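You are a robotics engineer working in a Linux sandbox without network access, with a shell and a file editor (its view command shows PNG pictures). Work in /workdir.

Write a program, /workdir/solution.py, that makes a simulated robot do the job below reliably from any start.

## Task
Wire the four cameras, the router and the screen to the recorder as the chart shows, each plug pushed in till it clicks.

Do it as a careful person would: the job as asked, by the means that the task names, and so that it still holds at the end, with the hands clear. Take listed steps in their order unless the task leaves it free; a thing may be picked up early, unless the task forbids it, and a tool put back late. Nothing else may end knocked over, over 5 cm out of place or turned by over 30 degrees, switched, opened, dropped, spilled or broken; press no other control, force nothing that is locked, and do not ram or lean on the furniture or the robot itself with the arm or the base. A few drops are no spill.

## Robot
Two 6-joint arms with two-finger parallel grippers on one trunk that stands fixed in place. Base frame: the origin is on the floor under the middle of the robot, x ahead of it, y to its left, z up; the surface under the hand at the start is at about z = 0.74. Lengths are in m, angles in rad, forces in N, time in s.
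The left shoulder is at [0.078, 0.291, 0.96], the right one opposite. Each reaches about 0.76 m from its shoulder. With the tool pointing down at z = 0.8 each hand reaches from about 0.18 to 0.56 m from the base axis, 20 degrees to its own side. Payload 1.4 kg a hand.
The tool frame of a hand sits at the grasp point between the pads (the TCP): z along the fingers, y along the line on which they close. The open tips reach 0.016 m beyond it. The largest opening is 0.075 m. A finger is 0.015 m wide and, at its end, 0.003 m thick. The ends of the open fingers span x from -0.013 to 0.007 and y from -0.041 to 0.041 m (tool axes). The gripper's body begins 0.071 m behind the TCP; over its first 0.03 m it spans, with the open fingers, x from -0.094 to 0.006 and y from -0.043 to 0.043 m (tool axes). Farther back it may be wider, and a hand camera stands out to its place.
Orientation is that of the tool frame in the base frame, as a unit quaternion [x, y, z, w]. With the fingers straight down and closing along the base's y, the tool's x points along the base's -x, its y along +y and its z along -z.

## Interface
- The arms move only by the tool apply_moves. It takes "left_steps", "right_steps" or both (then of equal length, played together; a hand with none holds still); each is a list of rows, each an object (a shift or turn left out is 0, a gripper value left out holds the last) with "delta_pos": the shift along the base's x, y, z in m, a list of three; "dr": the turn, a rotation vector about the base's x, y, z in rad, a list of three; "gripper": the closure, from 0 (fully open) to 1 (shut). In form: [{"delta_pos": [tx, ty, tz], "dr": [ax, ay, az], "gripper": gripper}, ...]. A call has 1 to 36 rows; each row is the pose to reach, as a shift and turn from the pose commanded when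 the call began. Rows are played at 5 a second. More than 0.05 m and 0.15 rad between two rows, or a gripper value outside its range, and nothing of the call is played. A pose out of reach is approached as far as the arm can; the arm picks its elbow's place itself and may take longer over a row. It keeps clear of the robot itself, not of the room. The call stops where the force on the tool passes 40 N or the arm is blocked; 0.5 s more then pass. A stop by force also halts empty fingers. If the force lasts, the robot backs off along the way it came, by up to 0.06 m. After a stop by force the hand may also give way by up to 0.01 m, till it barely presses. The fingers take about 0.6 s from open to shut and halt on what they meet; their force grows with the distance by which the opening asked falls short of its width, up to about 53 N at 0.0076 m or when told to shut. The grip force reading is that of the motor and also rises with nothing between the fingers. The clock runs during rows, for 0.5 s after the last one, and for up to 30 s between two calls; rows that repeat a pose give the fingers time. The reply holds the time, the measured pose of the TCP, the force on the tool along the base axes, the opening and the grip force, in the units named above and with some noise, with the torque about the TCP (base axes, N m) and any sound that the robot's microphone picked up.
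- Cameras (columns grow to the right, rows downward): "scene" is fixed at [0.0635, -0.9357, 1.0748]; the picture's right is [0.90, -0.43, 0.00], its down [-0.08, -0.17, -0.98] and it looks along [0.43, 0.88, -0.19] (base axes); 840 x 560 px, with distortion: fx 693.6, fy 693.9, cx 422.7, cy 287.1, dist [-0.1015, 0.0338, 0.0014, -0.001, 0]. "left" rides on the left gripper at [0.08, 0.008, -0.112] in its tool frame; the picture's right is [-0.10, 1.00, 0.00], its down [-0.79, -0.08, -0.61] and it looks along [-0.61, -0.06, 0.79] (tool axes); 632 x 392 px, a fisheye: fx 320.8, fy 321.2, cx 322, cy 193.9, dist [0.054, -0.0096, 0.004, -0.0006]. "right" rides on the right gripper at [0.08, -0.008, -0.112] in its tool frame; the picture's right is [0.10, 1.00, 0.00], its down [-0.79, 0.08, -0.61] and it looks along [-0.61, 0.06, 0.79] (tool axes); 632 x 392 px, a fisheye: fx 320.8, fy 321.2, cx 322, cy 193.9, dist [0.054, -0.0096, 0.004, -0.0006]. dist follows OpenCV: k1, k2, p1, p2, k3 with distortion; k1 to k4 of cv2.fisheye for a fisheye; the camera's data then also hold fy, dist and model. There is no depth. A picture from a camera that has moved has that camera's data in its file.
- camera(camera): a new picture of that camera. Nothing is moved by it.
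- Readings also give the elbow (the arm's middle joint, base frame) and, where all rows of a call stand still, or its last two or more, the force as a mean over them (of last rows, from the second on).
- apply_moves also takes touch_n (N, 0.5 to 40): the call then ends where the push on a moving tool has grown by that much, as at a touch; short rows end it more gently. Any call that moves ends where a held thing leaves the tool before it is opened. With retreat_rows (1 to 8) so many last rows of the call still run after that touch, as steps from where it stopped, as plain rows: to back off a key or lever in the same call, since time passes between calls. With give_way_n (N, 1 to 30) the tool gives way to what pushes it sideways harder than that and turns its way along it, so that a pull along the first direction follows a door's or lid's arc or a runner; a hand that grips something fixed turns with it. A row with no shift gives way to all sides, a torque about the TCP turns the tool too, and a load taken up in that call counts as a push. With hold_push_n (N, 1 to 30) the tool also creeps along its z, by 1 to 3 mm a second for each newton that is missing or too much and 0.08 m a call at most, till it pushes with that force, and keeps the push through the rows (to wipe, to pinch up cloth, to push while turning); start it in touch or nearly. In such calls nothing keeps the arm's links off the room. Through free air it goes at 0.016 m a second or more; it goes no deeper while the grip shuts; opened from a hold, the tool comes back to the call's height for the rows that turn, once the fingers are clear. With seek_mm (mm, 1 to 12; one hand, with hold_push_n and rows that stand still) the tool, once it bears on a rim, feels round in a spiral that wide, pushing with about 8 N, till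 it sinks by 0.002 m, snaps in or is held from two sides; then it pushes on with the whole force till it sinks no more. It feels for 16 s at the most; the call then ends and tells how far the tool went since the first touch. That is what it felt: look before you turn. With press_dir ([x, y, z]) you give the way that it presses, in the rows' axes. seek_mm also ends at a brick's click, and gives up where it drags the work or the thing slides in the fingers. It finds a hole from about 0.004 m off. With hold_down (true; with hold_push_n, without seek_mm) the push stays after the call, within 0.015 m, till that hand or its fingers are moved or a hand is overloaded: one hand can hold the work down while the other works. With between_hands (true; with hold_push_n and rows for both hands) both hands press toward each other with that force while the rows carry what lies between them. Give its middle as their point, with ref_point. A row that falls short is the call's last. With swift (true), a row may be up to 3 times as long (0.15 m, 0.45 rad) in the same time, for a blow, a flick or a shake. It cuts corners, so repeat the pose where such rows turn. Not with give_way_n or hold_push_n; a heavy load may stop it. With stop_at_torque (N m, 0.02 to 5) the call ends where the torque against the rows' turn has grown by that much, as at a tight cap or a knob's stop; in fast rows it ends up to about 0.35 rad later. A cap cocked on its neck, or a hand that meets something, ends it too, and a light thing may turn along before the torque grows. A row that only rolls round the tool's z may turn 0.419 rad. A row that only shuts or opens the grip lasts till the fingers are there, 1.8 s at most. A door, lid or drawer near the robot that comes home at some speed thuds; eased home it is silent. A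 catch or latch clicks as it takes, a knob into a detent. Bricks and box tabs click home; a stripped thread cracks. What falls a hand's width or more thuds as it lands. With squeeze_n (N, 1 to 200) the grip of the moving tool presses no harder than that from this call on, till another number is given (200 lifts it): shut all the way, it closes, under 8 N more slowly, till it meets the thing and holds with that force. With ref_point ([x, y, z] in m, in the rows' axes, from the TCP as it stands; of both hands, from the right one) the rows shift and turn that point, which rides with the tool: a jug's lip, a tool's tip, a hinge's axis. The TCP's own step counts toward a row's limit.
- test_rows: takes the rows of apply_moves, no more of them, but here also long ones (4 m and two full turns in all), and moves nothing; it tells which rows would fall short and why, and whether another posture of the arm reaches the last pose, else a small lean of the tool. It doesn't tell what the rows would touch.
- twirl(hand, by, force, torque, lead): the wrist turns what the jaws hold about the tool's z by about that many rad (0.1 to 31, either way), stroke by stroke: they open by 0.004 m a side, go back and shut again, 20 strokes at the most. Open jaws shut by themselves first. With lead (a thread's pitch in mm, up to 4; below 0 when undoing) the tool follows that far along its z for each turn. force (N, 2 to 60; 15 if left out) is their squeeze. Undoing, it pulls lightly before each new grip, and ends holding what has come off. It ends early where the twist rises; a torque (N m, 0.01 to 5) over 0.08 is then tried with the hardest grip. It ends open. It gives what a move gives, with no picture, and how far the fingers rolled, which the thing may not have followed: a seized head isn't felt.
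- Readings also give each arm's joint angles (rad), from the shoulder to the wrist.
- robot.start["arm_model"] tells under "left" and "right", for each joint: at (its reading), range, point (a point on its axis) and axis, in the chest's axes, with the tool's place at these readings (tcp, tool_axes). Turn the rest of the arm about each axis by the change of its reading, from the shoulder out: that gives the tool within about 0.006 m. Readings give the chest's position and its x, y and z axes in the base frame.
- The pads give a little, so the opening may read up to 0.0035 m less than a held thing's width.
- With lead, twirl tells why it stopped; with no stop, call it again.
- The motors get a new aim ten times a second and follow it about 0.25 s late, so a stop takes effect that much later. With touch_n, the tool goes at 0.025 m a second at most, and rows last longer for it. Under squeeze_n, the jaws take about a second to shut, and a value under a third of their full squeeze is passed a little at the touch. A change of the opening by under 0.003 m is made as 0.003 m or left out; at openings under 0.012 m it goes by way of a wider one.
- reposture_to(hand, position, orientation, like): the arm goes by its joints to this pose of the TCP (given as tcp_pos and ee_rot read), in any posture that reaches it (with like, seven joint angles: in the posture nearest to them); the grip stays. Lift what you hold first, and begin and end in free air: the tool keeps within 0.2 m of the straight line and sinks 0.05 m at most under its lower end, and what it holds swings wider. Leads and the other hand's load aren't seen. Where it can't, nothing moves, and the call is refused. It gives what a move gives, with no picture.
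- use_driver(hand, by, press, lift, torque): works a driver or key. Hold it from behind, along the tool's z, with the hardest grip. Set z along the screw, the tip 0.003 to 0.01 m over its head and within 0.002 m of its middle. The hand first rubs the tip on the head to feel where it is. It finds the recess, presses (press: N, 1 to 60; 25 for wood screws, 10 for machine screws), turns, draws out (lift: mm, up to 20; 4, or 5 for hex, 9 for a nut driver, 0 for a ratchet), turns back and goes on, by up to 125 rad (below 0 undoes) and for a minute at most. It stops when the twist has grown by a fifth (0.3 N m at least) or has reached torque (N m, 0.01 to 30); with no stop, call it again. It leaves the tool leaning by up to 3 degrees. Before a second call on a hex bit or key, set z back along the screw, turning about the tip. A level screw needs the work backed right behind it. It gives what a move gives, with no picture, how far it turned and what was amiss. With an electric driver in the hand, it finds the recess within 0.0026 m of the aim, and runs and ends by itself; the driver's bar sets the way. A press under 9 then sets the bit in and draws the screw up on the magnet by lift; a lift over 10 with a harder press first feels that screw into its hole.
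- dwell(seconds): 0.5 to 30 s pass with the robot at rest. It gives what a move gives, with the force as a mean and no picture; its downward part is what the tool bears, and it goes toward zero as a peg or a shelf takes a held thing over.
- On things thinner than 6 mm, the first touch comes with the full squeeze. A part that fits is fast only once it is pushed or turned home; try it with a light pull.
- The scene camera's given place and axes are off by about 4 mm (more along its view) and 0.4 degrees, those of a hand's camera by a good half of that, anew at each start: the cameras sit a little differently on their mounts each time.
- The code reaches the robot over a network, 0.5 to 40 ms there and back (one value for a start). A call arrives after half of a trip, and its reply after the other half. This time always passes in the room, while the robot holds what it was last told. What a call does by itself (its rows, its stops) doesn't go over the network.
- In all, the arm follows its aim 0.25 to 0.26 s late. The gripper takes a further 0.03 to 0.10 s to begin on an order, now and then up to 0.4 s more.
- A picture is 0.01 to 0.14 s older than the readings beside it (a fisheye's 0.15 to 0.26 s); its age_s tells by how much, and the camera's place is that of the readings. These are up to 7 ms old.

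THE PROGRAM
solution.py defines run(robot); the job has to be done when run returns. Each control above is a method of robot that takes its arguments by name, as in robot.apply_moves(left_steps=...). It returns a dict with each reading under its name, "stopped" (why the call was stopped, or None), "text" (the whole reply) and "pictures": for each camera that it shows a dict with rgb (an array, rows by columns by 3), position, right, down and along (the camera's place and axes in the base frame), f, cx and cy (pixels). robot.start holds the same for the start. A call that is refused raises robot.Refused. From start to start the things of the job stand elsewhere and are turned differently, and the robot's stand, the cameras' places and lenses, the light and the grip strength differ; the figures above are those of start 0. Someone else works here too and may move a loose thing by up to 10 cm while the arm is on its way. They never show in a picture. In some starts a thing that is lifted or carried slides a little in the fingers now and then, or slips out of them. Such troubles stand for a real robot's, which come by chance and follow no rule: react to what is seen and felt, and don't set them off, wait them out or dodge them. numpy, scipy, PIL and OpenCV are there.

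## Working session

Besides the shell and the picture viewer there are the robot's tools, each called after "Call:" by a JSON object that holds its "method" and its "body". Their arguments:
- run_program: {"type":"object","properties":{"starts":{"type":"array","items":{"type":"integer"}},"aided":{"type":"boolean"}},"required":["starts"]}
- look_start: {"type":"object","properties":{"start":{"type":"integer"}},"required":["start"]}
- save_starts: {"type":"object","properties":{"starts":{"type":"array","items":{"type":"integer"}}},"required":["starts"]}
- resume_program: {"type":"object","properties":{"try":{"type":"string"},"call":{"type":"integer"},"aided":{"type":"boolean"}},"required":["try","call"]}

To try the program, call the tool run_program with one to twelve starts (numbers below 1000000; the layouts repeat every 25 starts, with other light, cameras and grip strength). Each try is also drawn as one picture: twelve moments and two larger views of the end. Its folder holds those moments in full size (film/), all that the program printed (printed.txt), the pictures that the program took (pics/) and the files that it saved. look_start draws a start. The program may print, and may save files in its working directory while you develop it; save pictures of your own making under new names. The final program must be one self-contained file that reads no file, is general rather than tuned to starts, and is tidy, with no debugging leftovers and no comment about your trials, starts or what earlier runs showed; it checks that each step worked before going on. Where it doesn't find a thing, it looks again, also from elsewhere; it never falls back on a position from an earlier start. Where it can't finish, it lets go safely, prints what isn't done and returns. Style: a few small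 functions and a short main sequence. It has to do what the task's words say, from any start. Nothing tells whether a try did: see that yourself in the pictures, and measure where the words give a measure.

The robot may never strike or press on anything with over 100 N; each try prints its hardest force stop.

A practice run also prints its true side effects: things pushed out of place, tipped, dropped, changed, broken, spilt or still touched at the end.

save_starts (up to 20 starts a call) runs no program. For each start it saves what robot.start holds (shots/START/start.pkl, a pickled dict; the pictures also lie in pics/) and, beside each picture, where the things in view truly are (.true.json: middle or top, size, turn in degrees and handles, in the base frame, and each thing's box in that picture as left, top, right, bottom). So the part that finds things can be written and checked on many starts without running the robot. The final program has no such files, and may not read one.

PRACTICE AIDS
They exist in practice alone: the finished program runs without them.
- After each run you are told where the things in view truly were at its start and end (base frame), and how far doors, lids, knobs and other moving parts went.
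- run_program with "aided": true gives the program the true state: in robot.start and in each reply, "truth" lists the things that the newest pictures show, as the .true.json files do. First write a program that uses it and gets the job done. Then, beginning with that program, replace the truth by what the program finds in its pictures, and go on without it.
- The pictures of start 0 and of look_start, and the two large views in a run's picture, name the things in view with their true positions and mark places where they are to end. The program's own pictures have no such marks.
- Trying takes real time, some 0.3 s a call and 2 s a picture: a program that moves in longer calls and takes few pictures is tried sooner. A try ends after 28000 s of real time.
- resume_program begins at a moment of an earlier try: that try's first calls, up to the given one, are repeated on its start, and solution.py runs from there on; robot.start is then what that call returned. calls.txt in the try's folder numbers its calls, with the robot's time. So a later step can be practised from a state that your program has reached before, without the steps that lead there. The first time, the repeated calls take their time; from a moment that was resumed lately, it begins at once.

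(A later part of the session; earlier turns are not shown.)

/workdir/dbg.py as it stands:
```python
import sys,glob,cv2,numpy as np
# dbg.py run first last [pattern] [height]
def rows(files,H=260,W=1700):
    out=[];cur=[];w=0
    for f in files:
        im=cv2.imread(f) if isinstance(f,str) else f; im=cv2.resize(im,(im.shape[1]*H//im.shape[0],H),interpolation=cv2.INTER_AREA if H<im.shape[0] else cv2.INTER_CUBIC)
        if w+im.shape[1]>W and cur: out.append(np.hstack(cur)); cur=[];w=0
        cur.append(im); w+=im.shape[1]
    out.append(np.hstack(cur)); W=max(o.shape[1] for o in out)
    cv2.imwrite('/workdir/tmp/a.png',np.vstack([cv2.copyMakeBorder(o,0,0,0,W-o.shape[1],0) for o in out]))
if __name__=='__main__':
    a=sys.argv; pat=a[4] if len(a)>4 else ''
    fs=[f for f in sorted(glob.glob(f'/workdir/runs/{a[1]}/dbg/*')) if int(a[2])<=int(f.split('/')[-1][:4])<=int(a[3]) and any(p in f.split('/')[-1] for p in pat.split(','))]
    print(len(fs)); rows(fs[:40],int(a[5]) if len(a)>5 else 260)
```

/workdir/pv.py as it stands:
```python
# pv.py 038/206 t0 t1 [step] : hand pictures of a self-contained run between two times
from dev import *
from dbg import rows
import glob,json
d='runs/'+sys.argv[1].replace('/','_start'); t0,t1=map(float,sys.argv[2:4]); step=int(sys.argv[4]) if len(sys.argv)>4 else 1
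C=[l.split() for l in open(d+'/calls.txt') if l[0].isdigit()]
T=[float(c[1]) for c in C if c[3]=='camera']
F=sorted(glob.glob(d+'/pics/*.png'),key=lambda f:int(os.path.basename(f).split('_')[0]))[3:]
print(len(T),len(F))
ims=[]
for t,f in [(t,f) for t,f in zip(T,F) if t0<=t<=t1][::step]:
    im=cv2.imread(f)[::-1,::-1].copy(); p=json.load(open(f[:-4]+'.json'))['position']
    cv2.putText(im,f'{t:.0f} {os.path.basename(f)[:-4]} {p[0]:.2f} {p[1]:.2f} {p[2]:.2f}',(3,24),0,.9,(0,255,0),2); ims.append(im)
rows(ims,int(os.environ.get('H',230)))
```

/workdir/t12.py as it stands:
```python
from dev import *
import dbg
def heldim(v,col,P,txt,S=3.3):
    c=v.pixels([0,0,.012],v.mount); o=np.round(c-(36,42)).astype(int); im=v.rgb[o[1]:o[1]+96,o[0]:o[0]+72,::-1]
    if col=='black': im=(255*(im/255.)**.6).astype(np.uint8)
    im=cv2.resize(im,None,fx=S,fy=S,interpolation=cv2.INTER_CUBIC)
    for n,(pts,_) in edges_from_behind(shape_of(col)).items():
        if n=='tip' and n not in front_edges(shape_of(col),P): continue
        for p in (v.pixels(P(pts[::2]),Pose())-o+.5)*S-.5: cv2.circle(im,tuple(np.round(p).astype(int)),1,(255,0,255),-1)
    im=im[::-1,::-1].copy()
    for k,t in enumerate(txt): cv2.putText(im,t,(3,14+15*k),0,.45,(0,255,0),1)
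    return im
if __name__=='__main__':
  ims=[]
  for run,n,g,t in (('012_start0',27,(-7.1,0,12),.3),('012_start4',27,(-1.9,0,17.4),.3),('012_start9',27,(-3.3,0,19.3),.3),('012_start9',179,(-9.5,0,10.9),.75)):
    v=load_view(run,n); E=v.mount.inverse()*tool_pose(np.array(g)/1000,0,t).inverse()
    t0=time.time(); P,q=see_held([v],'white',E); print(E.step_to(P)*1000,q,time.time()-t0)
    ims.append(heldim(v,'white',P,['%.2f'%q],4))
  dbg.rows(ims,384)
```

View /workdir/runs/055_start253/film.png

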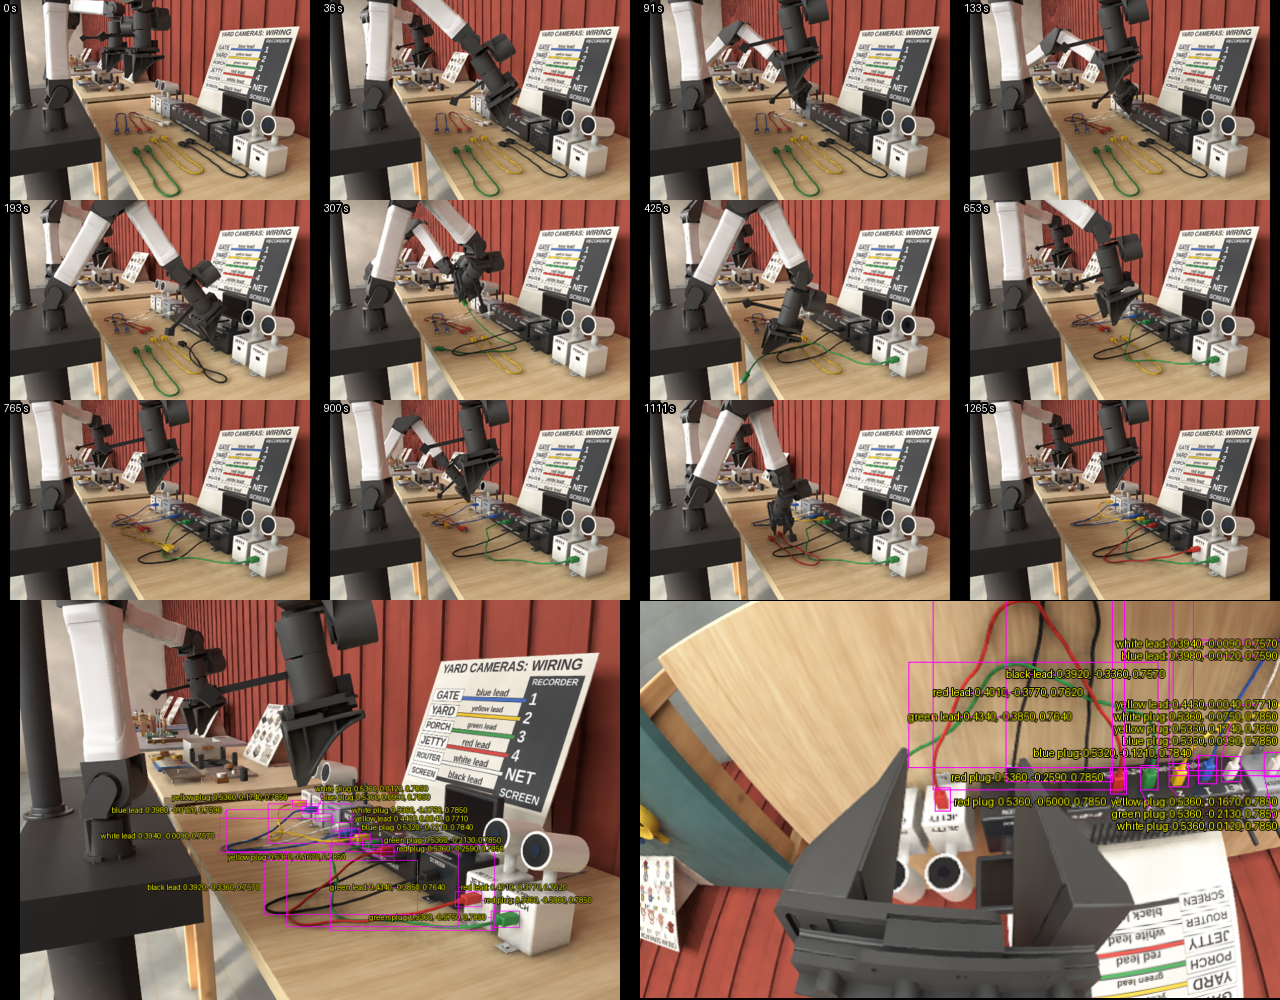

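```bash
cd /workdir && cat sweeps.py; python3 sweeps.py 055; tail -32 runs/055_start253/calls.txt | tr '\n' ';'; echo; python3 seat.py 055; cp tmp/a.png tmp/black.png; grep -n "pops\|clicks" solution.py; grep -n "may be standing" -B12 -A3 solution.py; sed -n 1595,1630p solution.py
```

```text
# sweeps.py RUN: how many final checking sweeps each try made (1 = every plug passed at once)
import sys,glob,json,os,numpy as np
for d in sorted(glob.glob(f'runs/{sys.argv[1]}_*')):
    F=sorted(glob.glob(d+'/pics/*.png'),key=lambda f:int(os.path.basename(f).split('_')[0]))
    Y=np.array([json.load(open(f[:-4]+'.json'))['position'][1] for f in F])
    K=[k for k in range(len(F)-7) if all(abs(np.diff(Y[k:k+8])+.11)<.045)]
    print(d[-3:],'sweeps',len(K),'pictures after first',len(F)-K[0]-8 if K else '?')
249 sweeps 1 pictures after first 0
251 sweeps 1 pictures after first 0
252 sweeps 2 pictures after first 27
253 sweeps 1 pictures after first 2
256 sweeps 0 pictures after first ?
257 sweeps 1 pictures after first 0
258 sweeps 1 pictures after first 0
260 sweeps 1 pictures after first 0
263 sweeps 1 pictures after first 0
265 sweeps 1 pictures after first 0
267 sweeps 1 pictures after first 0
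270 sweeps 1 pictures after first 0
813 1214.3 s camera;814 1218.0 s apply_moves;815 1220.7 s apply_moves;816 1220.7 s camera;817 1222.7 s apply_moves;818 1222.7 s camera;819 1224.7 s apply_moves;820 1224.7 s camera;821 1227.6 s apply_moves;822 1227.6 s camera;823 1232.5 s apply_moves;824 1235.0 s apply_moves;825 1235.0 s camera;826 1237.1 s apply_moves;827 1237.1 s camera;828 1239.1 s apply_moves;829 1239.1 s camera;830 1241.1 s apply_moves;831 1241.1 s camera;832 1246.4 s apply_moves;833 1246.4 s camera;834 1249.0 s apply_moves;835 1250.8 s apply_moves;836 1252.3 s apply_moves;837 1253.8 s apply_moves;838 1255.3 s apply_moves;839 1256.8 s apply_moves;840 1258.3 s apply_moves;841 1259.6 s apply_moves;842 1261.3 s apply_moves;843 1261.3 s camera;844 1265.2 s apply_moves;
249 GAT -0.2 1 0.0 YAR -0.6(0.04) 2 0.0 POR -0.9 3 -0.2 JET -0.4 4 -0.0 ROU 0.0(0.00) NET -0.1 MON -0.5 SCR -0.3
251 GAT 0.1 1 0.2 YAR -0.1 2 0.1 POR -2.0 3 -0.3 JET -0.7 4 -0.1 ROU 0.0(0.00) NET 0.1 MON 0.3(0.05) SCR 1.1(0.07)
252 GAT -0.2 1 -0.1 YAR 0.3 2 0.0 POR -0.2 3 -0.1 JET 0.4 4 -0.3 ROU -2.9(0.08) NET 0.0 MON 0.0(0.00) SCR 1.5(0.05)
253 GAT -0.6 1 5.7 YAR -0.3 2 -0.1 POR -1.2 3 -0.0 JET -0.3 4 -0.2 ROU 0.0(0.00) NET 0.2 MON -0.3(0.09) SCR 1.6(0.11)
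256 GATE ? 1 0.9 YARD ? 2 -0.0 POR -1.5 3 -0.5 JET -0.5 4 -0.0 ROUTER ? NET 0.5 MON -0.5(0.13) SCR 1.8(0.08)
257 GAT -0.7 1 0.2 YAR -0.5 2 0.1 POR -1.5 3 -0.1 JET -0.2 4 0.1 ROU 0.0(0.00) NET 0.6 MON -0.1(0.22) SCR -0.8(0.27)
258 GAT -0.4 1 0.7 YAR -0.2 2 0.1 POR 0.2 3 0.1 JET -0.8 4 -0.1 ROU 0.0(0.00) NET 0.3 MON -0.6(0.22) SCR -3.1(0.17)
260 GAT -0.0 1 0.2 YAR 0.4 2 0.5 POR -0.5 3 0.0 JET 0.3 4 -0.1 ROU 0.0(0.00) NET 0.2 MON 0.0(0.00) SCR 2.0(0.04)
263 GAT 0.2 1 0.3 YAR 0.2 2 0.1 POR -1.7 3 -0.1 JET -0.4 4 -0.2 ROU 0.0(0.00) NET 0.3 MON -0.9(0.29) SCR -0.0(0.28)
265 GAT 0.4 1 0.3 YAR -0.6 2 0.2 POR -2.3 3 -0.2 JET -1.0 4 0.3 ROU 0.0(0.00) NET 0.1 MON -0.5(0.10) SCR 1.1(0.10)
267 GAT 0.2 1 0.8 YAR 0.2 2 0.1 POR -0.9 3 -0.3 JET -0.5 4 -0.1 ROU 0.0(0.00) NET 0.8 MON -4.2(0.06) SCR -2.1(0.08)
270 GAT -0.4 1 0.6 YAR -0.4(0.07) 2 0.1 POR -1.0 3 -0.0 JET -0.3 4 0.8 ROU -4.1(0.03) NET 0.4 MON -0.5(0.10) SCR 2.8(0.05)
854:        self.clicks = self.pops = 0
867:        self.clicks += any(sound in str(reply.get("heard")) for sound in ("snap", "click"))
868:        self.pops += "pop" in str(reply.get("heard"))
1060:        self.pops_at_click = {}
1065:    def pops(self):
1067:        return sum(arm.pops for arm in self.arms)
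1882:    """Push ever harder till the plug clicks or goes no deeper; tell whether it is home."""
1883:    arm, clicks, force = held.arm, held.arm.clicks, 2
1886:        if arm.clicks > clicks or not square_up(held):
1892:    if arm.clicks > clicks and held.depth > .005:
1893:        cell.pops_at_click[held.job.socket] = cell.pops
2030:    home, clicked = job.plug_at(job.shape.nose), cell.pops_at_click.get(job.socket) == cell.pops
1209-            sightings = distinct(sightings + spot_plugs(cell.views[-1], job.colour))
1210-        if sum(s.quality > .7 for s in sightings) >= wanted or (sightings and len(cell.views) > 3 + job.attempts):
1211-            break
1212-    cell.sightings = sightings[:wanted]
1213-    return cell.sightings
1214-
1215-
1216-def find_plug(cell, job):
1217-    """Of the lead's loose plugs, the one that was laid ready or else reaches the socket without looping the lead."""
1218-    sightings = survey(cell, job)
1219-    if not sightings and not any(map(job.seen_empty, cell.views)) and job.attempts % 2:
1220-        cell.begun.add(job.socket)
1221:        raise Setback("the plug may be standing in its socket")
1222-    if not sightings:
1223-        return cord_end(cell, job)
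1224-    if job.laid:


def way_down(cell, held):
    """Poses of the tool that lay the plug in a good place; one that was gripped on edge is rolled flat."""
    arm, grasp, barred = held.arm, held.grasp, Counter()
    roll = held.on_edge() * (-1.) ** held.job.attempts
    for place, lean in product(places_to_lay(cell, held), (roll, -roll) if roll else (0,)):
        barred[place.heading, lean] += 1
        if barred[place.heading, lean] > 20 and barred[place.heading, lean] % 15:
            continue
        laying = Grasp(arm, .03, grasp.yaw, min(grasp.tilt, .58), lean=lean)
        way = [laying.tool(place, 0, ahead).shifted(z=z)
               for ahead, z in ((.04 if grasp.behind else -.03, grasp.height), (0, .015), (0, 0))]
        if all(cell.clearance(tool, .03) > .01 and arm.leeway_above(tool) > .1 for tool in way[::2]) and arm.route(way):
            return way
    raise Setback("there is no place to lay the plug")


def let_go(arm):
    arm.set_fingers(arm.opening + .012 if arm.opening > .009 else .034)
    arm.move(arm.tool.shifted(z=.035), stride=.012)


def lay_down(cell, held):
    """Lay the plug down where it can be taken better, after a look at that place."""
    arm = held.arm
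    carry(cell, held, arm.aloft(way_down(cell, held)[0]))
    cell.views.append(arm.look())
    *way, end = way_down(cell, held)
    if not (carry(cell, held, *way) and arm.move(end, stride=.006, free=False)):
        raise Setback("the plug could not be laid where it should")
    let_go(arm)
    cell.last_seen[held.job.colour] = end.spot + held.grasp.behind * np.exp(1j * (tool_yaw(end) - held.grasp.yaw))
    held.job.laid = True
```

View /workdir/tmp/black.png

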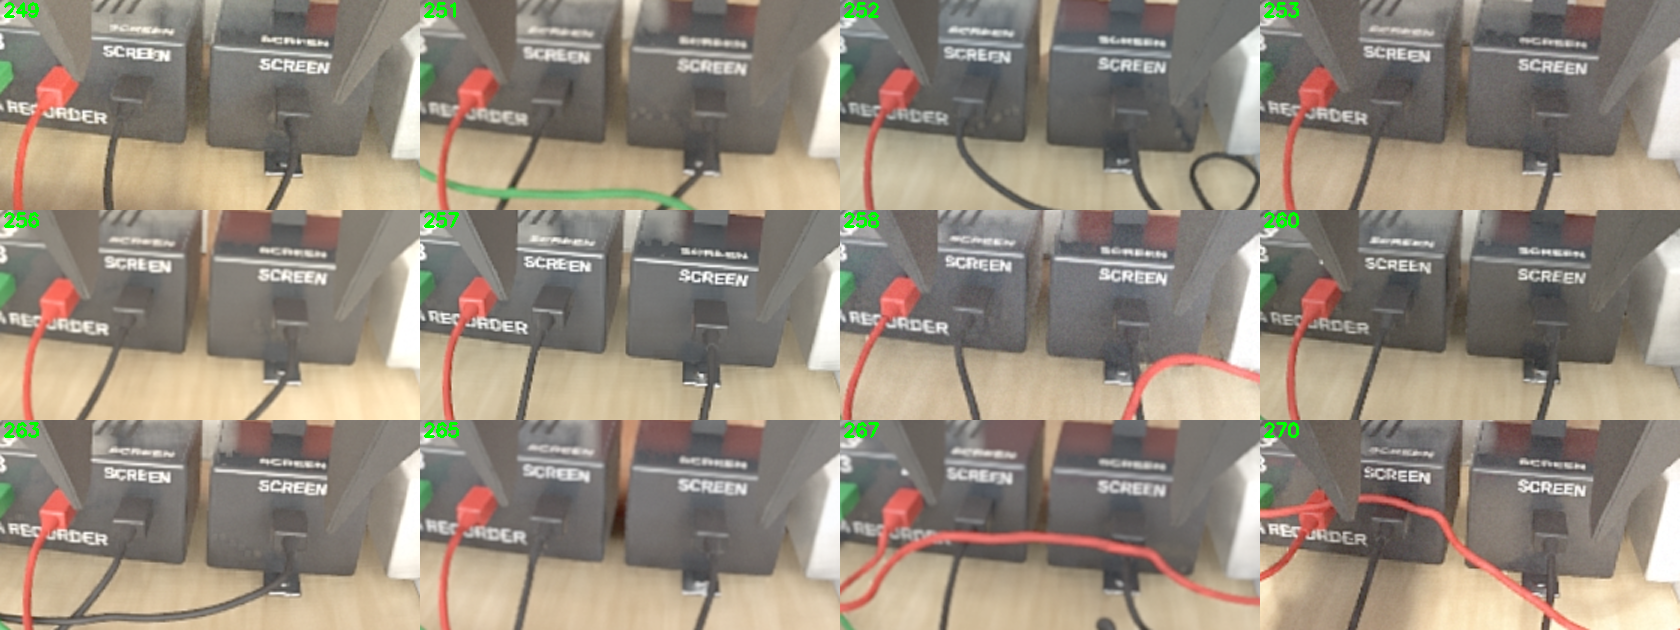

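```bash
cd /workdir && awk '$2>545 && $2<700' runs/055_start253/calls.txt | sed 's/apply_moves/m/; s/camera/C/; s/ s / /' | tr '\n' ';'; H=200 python3 pv.py 055/253 560 690; cp tmp/a.png tmp/b.png; H=500 python3 pv.py 055/253 1227 1270; sed -n 855,1050p solution.py
```

```text
372 545.8 m;373 547.5 m;374 547.6 C;375 550.5 m;376 550.6 C;377 553.1 m;378 553.1 C;379 555.8 m;380 555.8 C;381 558.8 m;382 558.8 C;383 560.2 m;384 560.2 C;385 561.6 m;386 561.6 C;387 562.9 m;388 563.0 C;389 564.4 m;390 565.9 m;391 567.2 m;392 568.9 m;393 568.9 C;394 572.7 m;395 572.7 C;396 575.0 m;397 575.0 C;398 581.1 m;399 581.1 C;400 585.1 m;401 585.1 C;402 587.6 m;403 588.9 m;404 590.2 m;405 592.0 m;406 593.7 m;407 595.4 m;408 596.9 m;409 596.9 C;410 598.7 m;411 598.7 C;412 601.1 m;413 603.2 m;414 605.3 m;415 607.0 m;416 607.1 C;417 610.1 m;418 610.1 C;419 612.7 m;420 612.7 C;421 615.8 m;422 615.8 C;423 617.2 m;424 617.2 C;425 618.6 m;426 620.1 m;427 621.8 m;428 623.0 m;429 624.3 m;430 626.5 m;431 628.2 m;432 631.1 m;433 631.2 C;434 633.3 m;435 633.4 C;436 636.2 m;437 636.2 C;438 638.2 m;439 638.2 C;440 641.2 m;441 643.1 m;442 643.1 C;443 645.1 m;444 648.2 m;445 648.2 C;446 651.3 m;447 653.2 m;448 653.2 C;449 655.2 m;450 659.0 m;451 659.0 C;452 661.0 m;453 661.0 C;454 664.1 m;455 666.0 m;456 666.0 C;457 668.2 m;458 668.2 C;459 670.5 m;460 670.5 C;461 672.0 m;462 672.0 C;463 676.3 m;464 676.3 C;465 678.9 m;466 680.2 m;467 681.7 m;468 683.3 m;469 684.8 m;470 686.3 m;471 687.8 m;472 689.1 m;473 690.8 m;474 690.8 C;475 693.9 m;476 693.9 C;477 696.7 m;478 696.7 C;256 256
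256 256
        self.read(robot.start)

    def read(self, reply):
        motors = np.array(reply[self.side + "_joint angles"])[JOINTS]
        position, J = slopes(lambda angles: self.model.read_tool(angles).p, motors)
        motors += J.T @ np.linalg.solve(J @ J.T + .02 * np.eye(3), reply[self.side + "_tcp_pos"] - position)
        if fell_short(reply):
            self.aim = motors
        self.slack = np.clip(self.slack + motors - self.motors, -self.BACKLASH, self.BACKLASH)
        self.motors, self.lag, self.clock = motors, self.aim - motors, reply["t"]
        self.model.moved_to(motors - self.slack - self.GIVE * self.lag, -self.SWAY * self.lag[3])
        self.opening, self.squeeze = reply[self.side + "_width"], reply[self.side + "_grasp_force"]
        self.clicks += any(sound in str(reply.get("heard")) for sound in ("snap", "click"))
        self.pops += "pop" in str(reply.get("heard"))

    @property
    def tool(self):
        return self.model.tool(self.model.q)

    @property
    def holds_cord(self):
        return .001 < self.opening < .009

    @property
    def shoulder(self):
        return (self.model.bench().inverse() * Pose(self.model.points[0])).spot

    def leeway(self, tool):
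        return self.model.leeway(self.model.solve(tool))

    def leeway_above(self, tool):
        """The lesser leeway of this pose and of the one aloft over it."""
        leeway = self.leeway(tool)
        return min(leeway, self.leeway(self.aloft(tool))) if leeway > 0 else leeway

    def angles(self, tool):
        """The joint angles for a pose near the present one."""
        q = self.model.solve(tool, self.model.q)
        if q is None:
            raise Setback("the arm does not reach")
        return q

    def aloft(self, tool):
        """The nearest pose above and before this one from which the hand can travel freely."""
        tool = Pose((min(tool.p[0], -.08), tool.p[1], max(tool.p[2], .085)), tool.R)
        tool = tool.shifted(x=-max(0, tool(hand_points(WIDE_OPEN))[:, 0].max() + .005))
        balls = self.model.BALLS
        before, above = ((self.model.bench() * tool)(balls[:, :3])[:, ::2] - self.model.STAND_EDGE).T
        reach = (balls[:, 3] + .015) ** 2 - np.maximum(before, 0) ** 2
        return tool.shifted(z=np.max(np.sqrt(abs(reach)) - above, where=reach > 0, initial=0))

    def picture(self):
        picture = self.robot.camera(camera=self.side)["pictures"][self.side]
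        return View(picture, self.model.camera(), self.model.mount(), self.opening)

    def look(self):
        view = self.picture()
        self.model.learn(view)
        return view

    def rows(self, a, b):
        """Poses from one set of joint angles to another, each no farther from the last than a row may be."""
        end = self.model.read_tool(b)
        step = self.model.read_tool(a).step_to(end)
        if np.linalg.norm(step[:3]) < .049 and np.linalg.norm(step[3:]) < .145:
            return [end]
        return self.rows(a, (a + b) / 2) + self.rows((a + b) / 2, b)

    def play(self, aims, opening=None):
        """Send the motors through these joint angles; tell whether nothing stopped them."""
        poses = [self.model.read_tool(self.aim)]
        for a, b in zip([self.aim] + aims, aims):
            poses += self.rows(a, b)
        grip = {} if opening is None else {"gripper": float(np.clip(1 - opening / WIDE_OPEN, 0, 1))}
        for first in range(0, len(poses) - 1, 36):
            start, *later = poses[first:first + 37]
            rows = [{"delta_pos": (pose.p - start.p).tolist(), "dr": turn_vector(pose.R @ start.R.T).tolist(), **grip}
                    for pose in later]
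            reply = self.robot.apply_moves(**{self.side + "_steps": rows})
            if fell_short(reply):
                break
        self.aim = aims[-1]
        self.read(reply)
        return not fell_short(reply)

    def rest(self, seconds):
        return self.play([self.aim] * 5 * seconds)

    def set_fingers(self, opening):
        any(self.play([self.aim] * 3, opening) for _ in range(2))

    def aims_for(self, angles):
        """Aims that lead the joints through these angles by as much as friction holds them back."""
        side, aims = np.clip((self.aim - self.model.q) / self.LAG, -1, 1), []
        for a, b in zip([self.model.q] + angles, angles):
            side = np.clip(side + (b - a) / .0015, -1, 1)
            aims.append(b + side * self.LAG)
        return aims

    def follow(self, angles, opening=None, free=True):
        """Go through these joint angles; what is left over after a move in free air corrects the next."""
        arrived = self.play(self.aims_for(angles + angles[-1:]), opening)
        if arrived and free and not self.holds_cord:
            self.aim = self.aim + .8 * np.clip(self.model.q - angles[-1], -self.TRIM, self.TRIM)
        return arrived

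    def glide(self, angles, opening=None, free=True):
        """Go from the first of these joint angles through the others, easing into the last."""
        end, before = angles[-1], angles[-2:][0]
        return self.follow(angles[1:-1] + [end + share * (before - end) for share in (.4, .1, 0)], opening, free)

    def trace(self, q, path, stride=.035):
        """Joint angles from q along straight lines through these poses, and whether they get to the last."""
        angles, last = [q], self.model.tool(q)
        for goal in path:
            step = last.step_to(goal)
            count = int(max(np.linalg.norm(step[:3]) / stride, np.linalg.norm(step[3:]) / .11) + .95)
            for share in np.linspace(0, 1, max(count, goal is path[-1]) + 1)[1:]:
                q = self.model.solve(last.nudged(step * share), angles[-1])
                if self.model.leeway(q) > .02:
                    angles.append(q)
                elif q is not None and self.model.body_gap(q) < min(0, self.model.body_gap(angles[0])) - .002:
                    return angles, False
            last = goal
        return angles, q is angles[-1]

    def move(self, *path, stride=.035, free=True):
        """Go through these poses in straight lines, as far as the arm can; tell whether it got there."""
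        angles, reached = self.trace(self.model.q, path, stride)
        return self.glide(angles, free=free) and reached

    def route(self, path):
        """Joint angles that lead over everything on the table to the path's first pose and along it, or None."""
        model, start, end = self.model, self.aloft(self.tool), self.aloft(path[0])
        up, over = (Pose((*low.p[:2], high.p[2]), low.R) for low, high in ((self.tool, start), (path[0], end)))
        there = model.solve(end)
        if model.leeway(there) < .03:
            return None
        (leaving, _), (arriving, reached) = self.trace(model.q, (up, start)), self.trace(there, (over, *path))
        count = int(max(abs(there - leaving[-1]).max() / .12, np.linalg.norm(end.p - start.p) / .035))
        crossing = [model.solve(self.aloft(model.tool(q)), q) for q in np.linspace(leaving[-1], there, count + 2)[1:-1]]
        angles = leaving + [q for q in crossing if model.leeway(q) > .02] + arriving
        return [a for a, b in zip(angles, angles[1:]) if abs(a - b).max() > .001] + angles[-1:] if reached else None

    def travel(self, *path, opening=None):
        """Go over everything to the path's first pose and along it; tell whether the hand got there."""
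        angles = self.route(path)
        return bool(angles) and self.glide(angles, opening)

    def park(self):
        any(self.travel(parked(self), opening=.05) for _ in range(3))

    def creep(self, goal, run_up):
        """Come to a pose finely: every joint ends on a slow, steady turn."""
        q = self.angles(goal)
        run = q - self.angles(goal.shifted(*run_up))
        run = np.copysign(np.maximum(abs(run), .016), run)
        self.follow([q - share * run for share in np.r_[1, np.linspace(1, 0, 8)]])

    def strain(self, point):
        """How far the aims have to lead for this point of the tool to push along x with one newton."""
        lag = slopes(lambda q: self.model.tool(q)(point), self.model.q)[1][0] / self.STIFFNESS
        return lag * (1 + self.GIVE) - self.SWAY * lag[3] * np.eye(6)[1]

    def push(self, poses, point, first, last):
        """Go through these poses, pushing along x at this point with a force that runs from first to last."""
        strain = self.strain(point)
        forces = np.minimum(np.linspace(first, last, len(poses) + 1)[1:], self.MOST_LAG / abs(strain).max())
        aims = self.aims_for([self.angles(pose) for pose in poses])
        return self.play([aim + force * strain for aim, force in zip(aims, forces)])


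# ---------------------------------------------------------------- keeping clear

# Boxes (lowest and highest corner) round the devices, the cameras' heads, the screen, the aerials and the chart.
FIXTURES = [((0, -.43, 0), (.3, .41, .075)), ((.013, .26, 0), (.3, .395, .165)), ((.013, -.415, 0), (.3, -.28, .165)),
            ((.043, -.275, 0), (.3, -.14, .182)), ((.057, .165, 0), (.3, .24, .133)), ((.128, -.43, 0), (.3, .41, .45))]


def finger_front(z):
    """The x of a finger's sloping front edge, in the tool frame."""
    return np.interp(-z, (-.016, 0, .035, .057), (-.004, -.013, -.048, -.094))


@lru_cache(None)
def hand_points(opening):
    """Points all over the fingers, the gripper's body and its camera, in the tool frame."""
    points = list(product(np.linspace(-.094, .006, 7), np.linspace(-.043, .043, 7), (-.071, -.101)))
    points += product((-.075, -.045, -.015), (-.03, 0, .03), (-.13, -.16, -.2))
    points += product((.068, .085, .1), (-.022, 0, .022), (-.102, -.118, -.134))
    for z in np.linspace(.016, -.064, 11):
        thickness = np.interp(-z, (-.016, .056), (.003, .026))
        for share, side, outer in product(np.linspace(0, 1, 6), (-1, 1), (0, 1)):
            y = side * (opening / 2 + outer * thickness * (1 - .6 * share))
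            points.append((.006 + share * (finger_front(z) - .006), y, z))
    return np.array(points)
```

View /workdir/tmp/b.png

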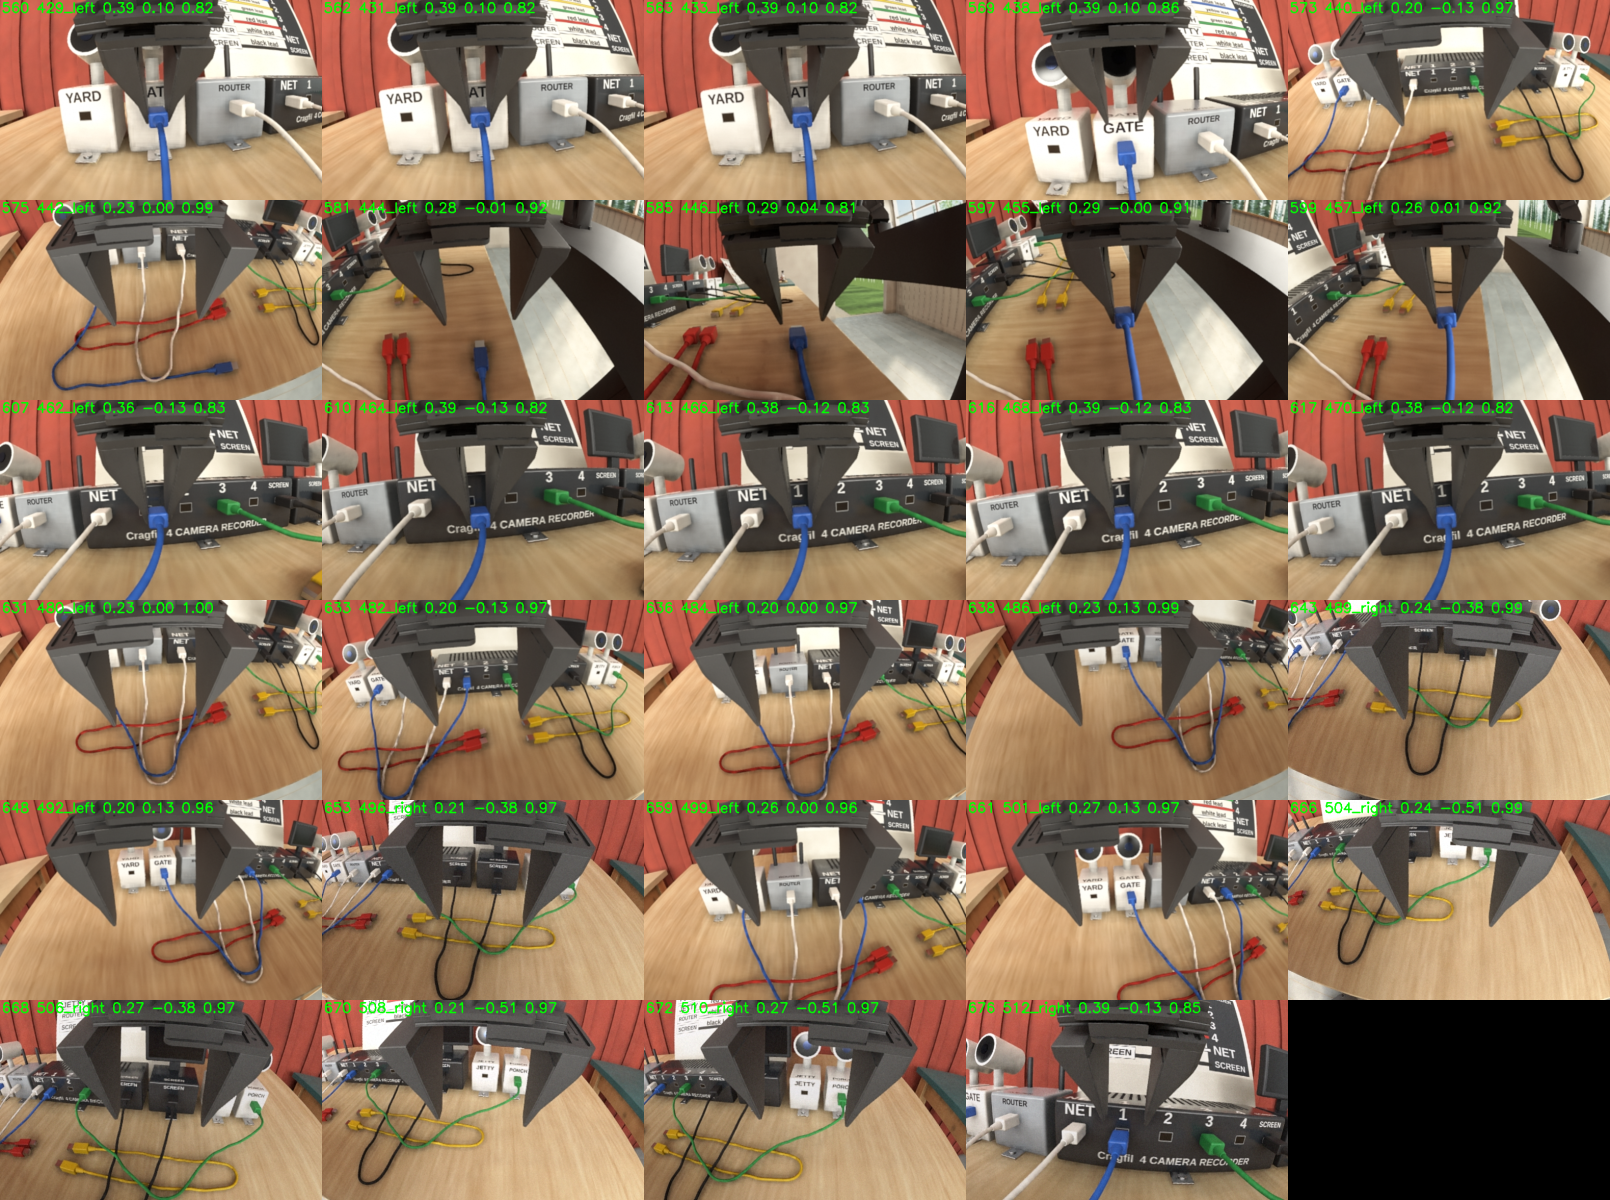

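View /workdir/tmp/a.png

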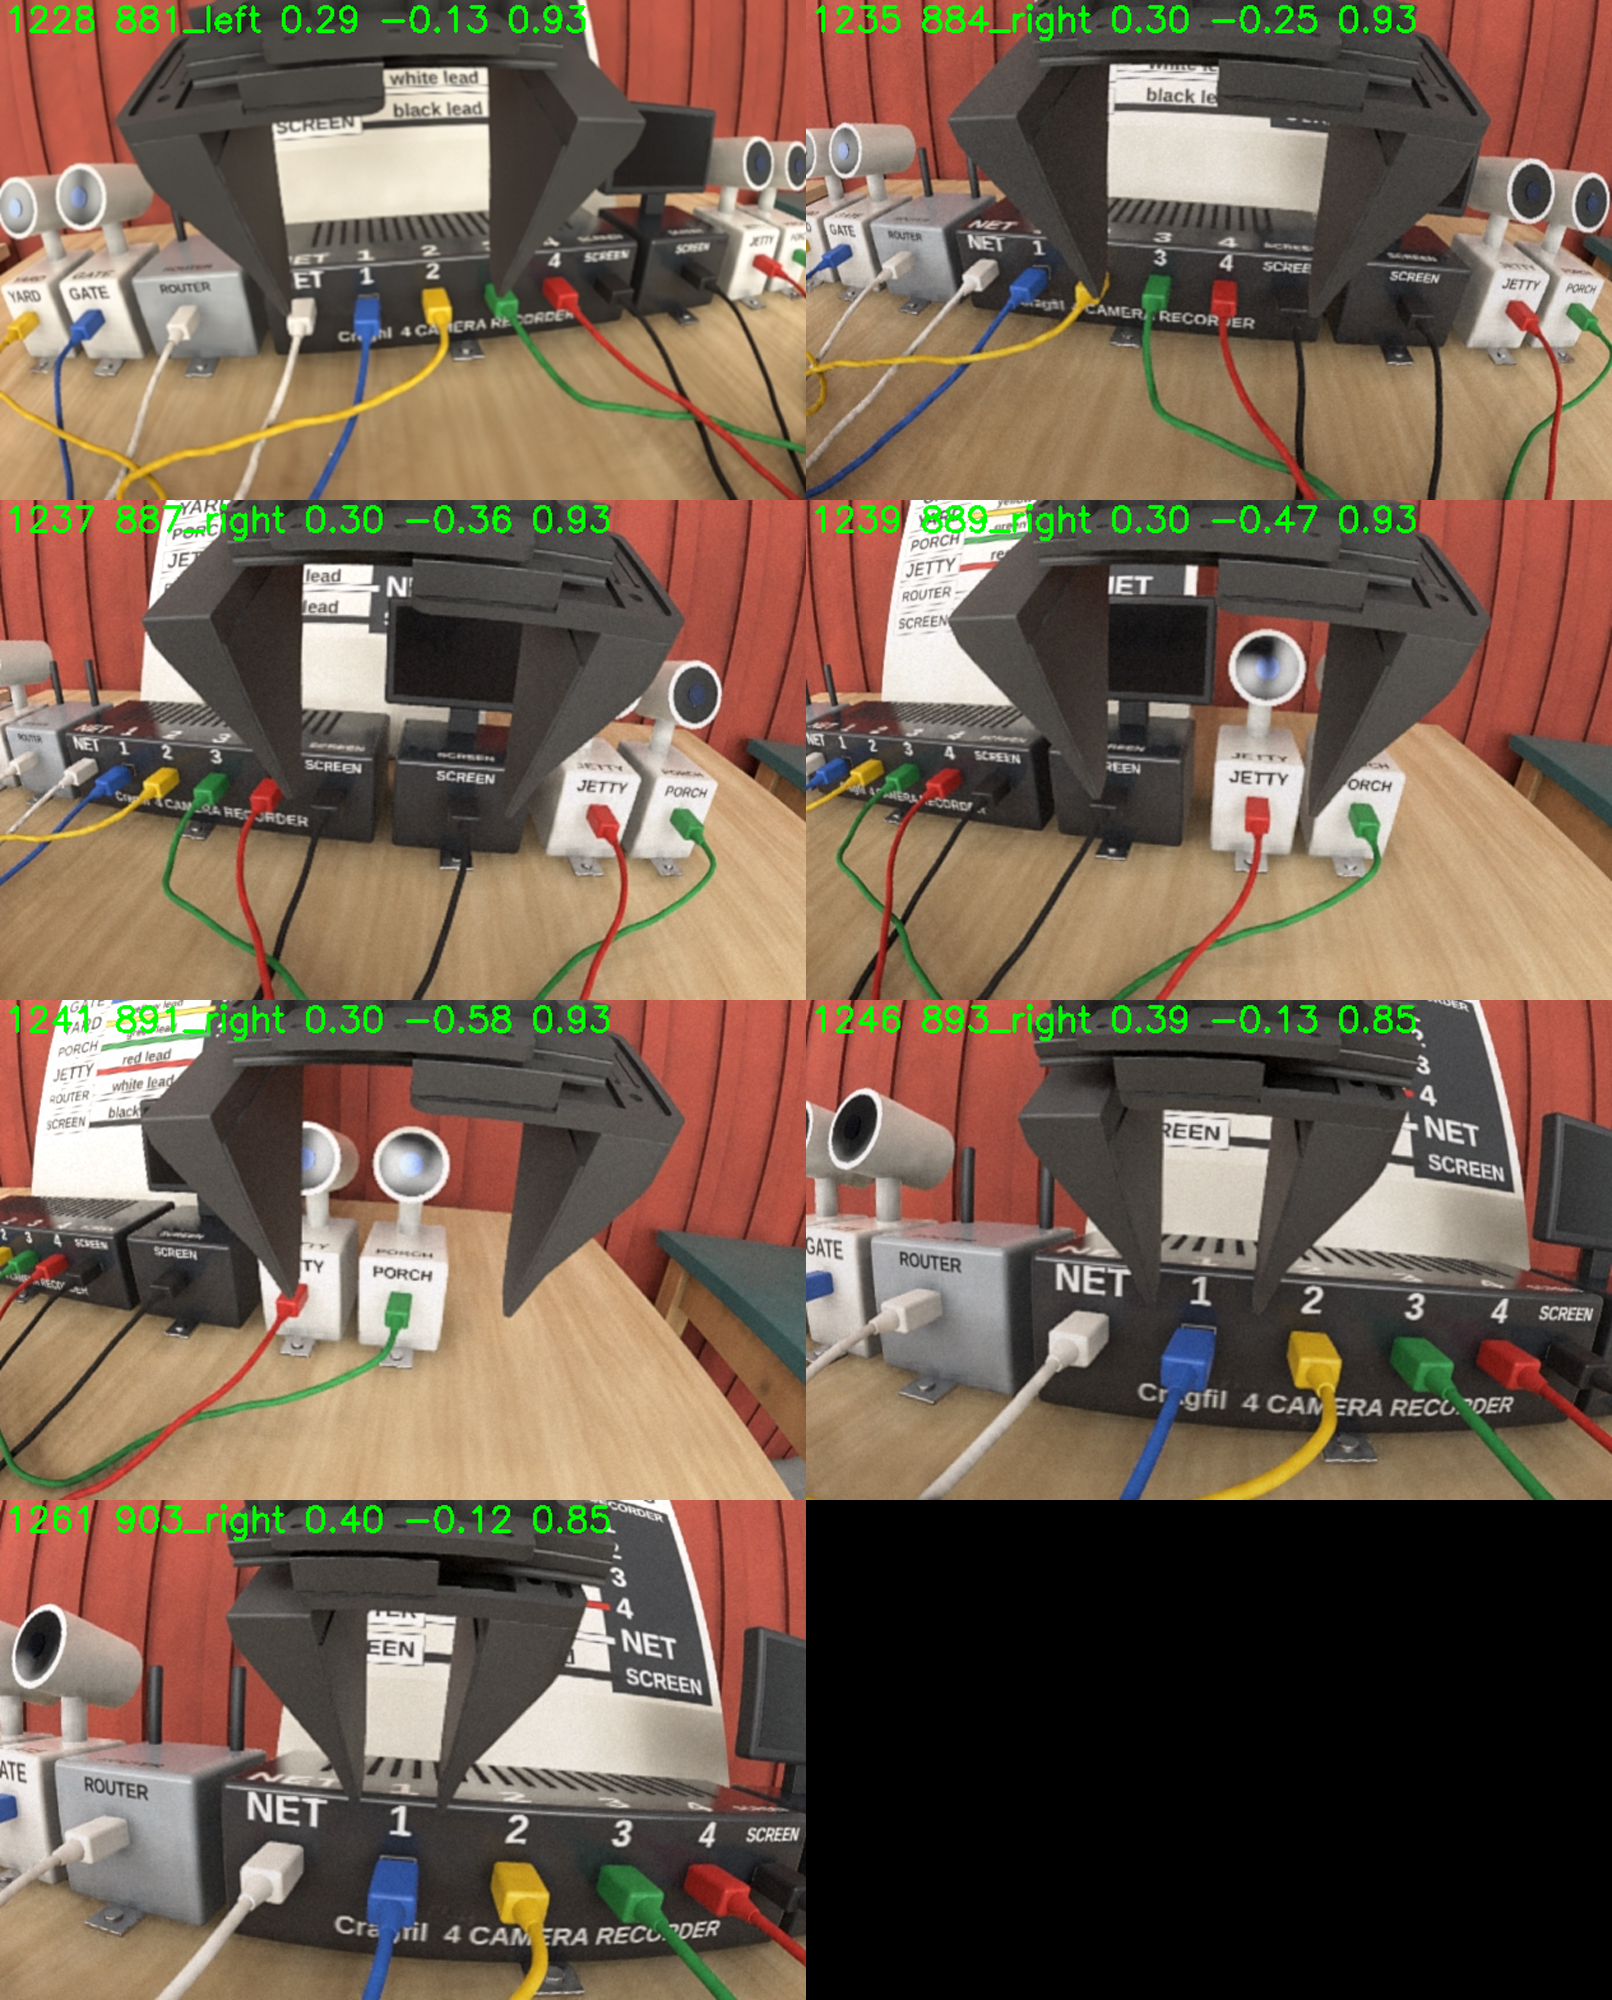

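```bash
cd /workdir; sed -n '/^class Held/,/^def carry/p' solution.py; sed -n '/^class Job/,/^def survey/p' solution.py | head -50; sed -n '/^class Cell/,/def anchors/p' solution.py; cat stub.py tmp/cold tmp/span tmp/limit; grep -n "class Logged" -A32 dev.py; grep -n "push\|press\|draw_out" -A3 hooks.py | head -40; grep -n "def press_again\|def wire" src/*
```

```text
class Held:
    """A plug between the fingers, and where it sits there."""

    def __init__(self, job, grasp, taken_from, in_tool):
        self.job, self.grasp, self.taken_from = job, grasp, taken_from
        self.arm, self.shape, self.views = grasp.arm, job.shape, []
        self.retreat = grasp.tool(taken_from, .01)
        self.sits_at(in_tool)

    def sits_at(self, in_tool):
        self.in_camera = self.as_gripped = self.arm.model.mount().inverse() * in_tool

    @property
    def grip(self):
        return (self.arm.model.mount() * self.in_camera).inverse()

    @property
    def nose(self):
        """The tip of the nose in the tool frame."""
        return self.grip.inverse()((self.shape.half[0] + self.shape.nose, 0, 0))

    @property
    def nose_error(self):
        """Where the tip of the nose is, from the middle of the socket's mouth."""
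        return self.arm.tool(self.nose) - (0, SOCKET_Y[self.job.socket], SOCKET_Z)

    @property
    def depth(self):
        return self.nose_error[0]

    def tool_at(self, depth, aside=0., up=0.):
        """The tool's pose that puts the nose so before or into the socket."""
        return self.job.plug_at(depth).shifted(0, aside, up) * self.grip

    def gripped(self):
        return self.arm.squeeze > 15 and .0095 < self.arm.opening < 2 * self.shape.half[1] + .004

    def check(self):
        if not self.gripped():
            raise Setback("the plug slipped out of the fingers")

    def taut(self):
        """Whether the cord holds the hand back; each time that it does, it may be pulled a little harder."""
        taut = abs(self.arm.lag * (2.2, 2.2, 2.2, 1, 1, 1)).max() > min(.14 + .04 * self.job.tugs, .3)
        self.job.tugs += taut
        return taut

    def lies_flat(self):
        return abs(self.arm.opening + .001 - 2 * self.shape.half[1]) < .0014

    def on_edge(self):
        return self.gripped() and self.arm.opening < 2 * self.shape.half[2] + .0005

    def measure(self):
        """See where the plug sits in the fingers; tell whether it was seen well."""
        plug, plainness = see_held(self.views, self.job.colour, self.as_gripped)
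        seen = plainness > .35 and self.as_gripped.step_to(plug)[4] > -.25
        self.in_camera = plug if seen else self.as_gripped
        return seen

    def move_on(self, length):
        """Take the plug to sit this much farther forward, on the same line of sight."""
        sight_line = unit(self.in_camera.p)
        shift = sight_line * length / (sight_line @ self.in_camera.R[:, 0])
        self.as_gripped = self.as_gripped.shifted(*shift)
        self.in_camera = refine_held(self.views, self.job.colour, self.in_camera.shifted(*shift))

    def slip(self, view):
        """How far the plug's rear has moved in the fingers since it was measured."""
        moves, _, scores = rear_fits([view], self.job.colour, self.in_camera, .009, [0])
        return moves[(scores - .06 * (np.linalg.norm(moves, axis=1) > .002)).argmax()]


# ---------------------------------------------------------------- carrying a plug and laying it down

def carry(cell, held, *path, leg=3):
class Job:
    """A socket, the colour of the lead that belongs in it, and how the attempts at it have gone."""
    colour: str
    socket: str
    attempts: int = 0
    searches: int = 0      # how often the whole table was searched without a sign of its lead
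    tugs: int = 0          # how often its cord has drawn taut
    laid: bool = False     # whether its plug has been laid down to be taken anew
    in_vain: tuple = ()    # the parts, body or cord, that the last attempts gripped in vain
    hand: Arm = None       # the arm that has to take the lead, where it matters

    @property
    def shape(self):
        return shape_of(self.colour)

    @property
    def other_colours(self):
        return set(CHART) - {self.colour}

    def seen_empty(self, view):
        mouth = [(0, SOCKET_Y[self.socket], SOCKET_Z)]
        hidden = self.colour != "black" and sample(likeness(view, self.colour), view.pixels(mouth))[0] > .5
        return not hidden and any(np.allclose(mark, mouth) for mark in view.marks)

    def plug_at(self, depth):
        """The pose of a plug whose nose is this deep in the socket."""
        return Pose((depth - self.shape.nose - self.shape.half[0], SOCKET_Y[self.socket], SOCKET_Z))

    def whims(self):
        """Numbers that spread more widely with each attempt, to -1 and 1, so that other ways get their turn."""
        chance, spread = np.random.default_rng(self.attempts), np.clip(.25 * (self.attempts - 1), 0, 1)
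        while True:
            yield chance.uniform(-spread, spread)


def lead_spots(cell, colours, unseen=0.):
    """The spots of the table on which leads of these colours lie."""
    spots = np.arange(cell.near_limit, -.02, .003) + 1j * np.arange(-.54, .54, .003)[:, None]
    return spots[covered(cell.views, colours, flat(spots, .003), unseen) > .45]


def plug_beyond(cell, job, end, hidden, anchors):
    """The sighting of a plug as it would lie if its cord, coming from the anchors, ran straight on from this end."""
    spots = lead_spots(cell, [job.colour])
    detour = sum(abs(spots - anchor) for anchor in anchors)
    heading = np.angle(end - spots[(abs(abs(spots - end) - .025) + .2 * detour).argmin()])
    plug = level(flat(end + (.026 + hidden) * np.exp(1j * heading), LYING_Z), heading)
    return Sighting(plug, 0., cell.views[-1], hidden)


class Cell:
    """Both arms, the sockets that they have filled or begun to fill, and where the loose plugs were last seen."""

    def __init__(self, robot):
        self.arms = [Arm(robot, side) for side in ("left", "right")]
        self.busy = None
        self.filled, self.begun = set(), set()
        self.pops_at_click = {}
        self.last_seen, self.astray = {}, set()
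        self.views, self.sightings = [], []

    @property
    def pops(self):
        """How often a plug was heard to come out."""
        return sum(arm.pops for arm in self.arms)

    def from_base(self, x):
        """The x in the bench frame of what is this far ahead of the robot's middle."""
        return x - self.arms[0].model.bench().p[0]

    @property
    def near_limit(self):
        """The x where the table ends, or where the robot's stand keeps the hands off it."""
        return max(TABLE_EDGE + .005, self.from_base(.21))

    def overhang(self, spot):
        """How far this spot lies in under the cords that hang out of sockets."""
        return max([0] + [.11 - abs(spot - 1j * SOCKET_Y[socket]) for socket in self.filled])

    def anchors(self, colour):
import sys; sys.path.insert(0,'/workdir')
import tracer
def run(robot): tracer.main(robot)
cell.filled|={'ROUTER','NET','MONITOR','SCREEN'}
core.connect(cell,Job('green','PORCH')); core.connect(cell,Job('green','3'))
150
560
24:class Logged:
25-    """Development wrapper: records every call and reply."""
26-    def __init__(s,robot):
27-        s.robot=robot; s.start=robot.start; s.Refused=robot.Refused; s.n=0; s.t=0; s.moved=0; s.n0=0
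28-        s.f=open('calls.pkl','wb'); s.dump(('start',{},robot.start))
29-    def dump(s,c):
30-        r=dict(c[2]); r['pictures']={k:{**p,'rgb':None} for k,p in r.get('pictures',{}).items()}
31-        pickle.dump((c[0],c[1],r),s.f); s.f.flush()
32-    def __getattr__(s,name):
33-        def f(**kw):
34-            r=getattr(s.robot,name)(**kw); s.n+=1; s.dump((name,kw,r)); s.t=r.get('t',s.t)
35-            if name!='camera': s.moved=s.n
36-            e={k:v for k,v in extra(r).items() if k not in('t','taken','stops so far') and not k.startswith('stopped in') and v}
37-            if e: print(f'   [#{s.n+s.n0} t={s.t}]',e)
38-            return r
39-        return f
40-def calls(d):
41-    out=[]
42-    with open(d+'/calls.pkl','rb') as f:
43-        while True:
44-            try: out.append(pickle.load(f))
45-            except EOFError: return out
46-def load_view(run,n):
47-    d=pickle.load(open(f'/workdir/runs/{run}/views/{n:04d}.pkl','rb'))
48-    v=View(dict(rgb=cv2.imdecode(d['png'],1),f=d['focal'][0],fy=d['focal'][1],cx=d['centre'][0],cy=d['centre'][1],dist=d['lens']),Pose(*d['pose']),Pose(*d['mount']),d['opening']); v.marks=d['marks']; v.side=d['side']
49-    return v
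30:@after(core.Arm,'push')
31:def _(r,arm,poses,point,f0,f1): log('   push',f1,'nose',arm.tool(point)*1000,'ang',np.degrees(turn_vector(arm.tool.R@poses[-1].R.T)),arm.reply[arm.side+'_ft_force'])
32-@after(core.Arm,'read')
33-def _(r,arm,reply): arm.reply=reply
34-@after(core,'enter')
--
36:@after(core,'press_home')
37:def _(r,cell,h): log('press',r,h.nose_error*1000)
38-@after(core,'plug_in')
39-def _(r,cell,h): log('PLUGGED' if r else 'FAILED',h.job.socket)
40:@after(core,'press_again')
41-def _(r,cell,job): log('REPRESSED',job.socket,job.socket in cell.filled)
42-@after(core,'lay_down')
43-def _(r,cell,h,*a): log('laid',show(h.arm.tool*h.grip.inverse()))
--
53:@after(core,'draw_out')
54-def _(r,h): log('drawn',r,h.nose_error*1000)
55-@after(core,'check_seats')
56-def _(r,cell,jobs): log('doubtful',cell.begun,'open',set(SOCKET_Y)-cell.filled-cell.begun)
src/70_insert.py:133:def press_again(cell, job):
src/80_main.py:91:def wire(cell):
```

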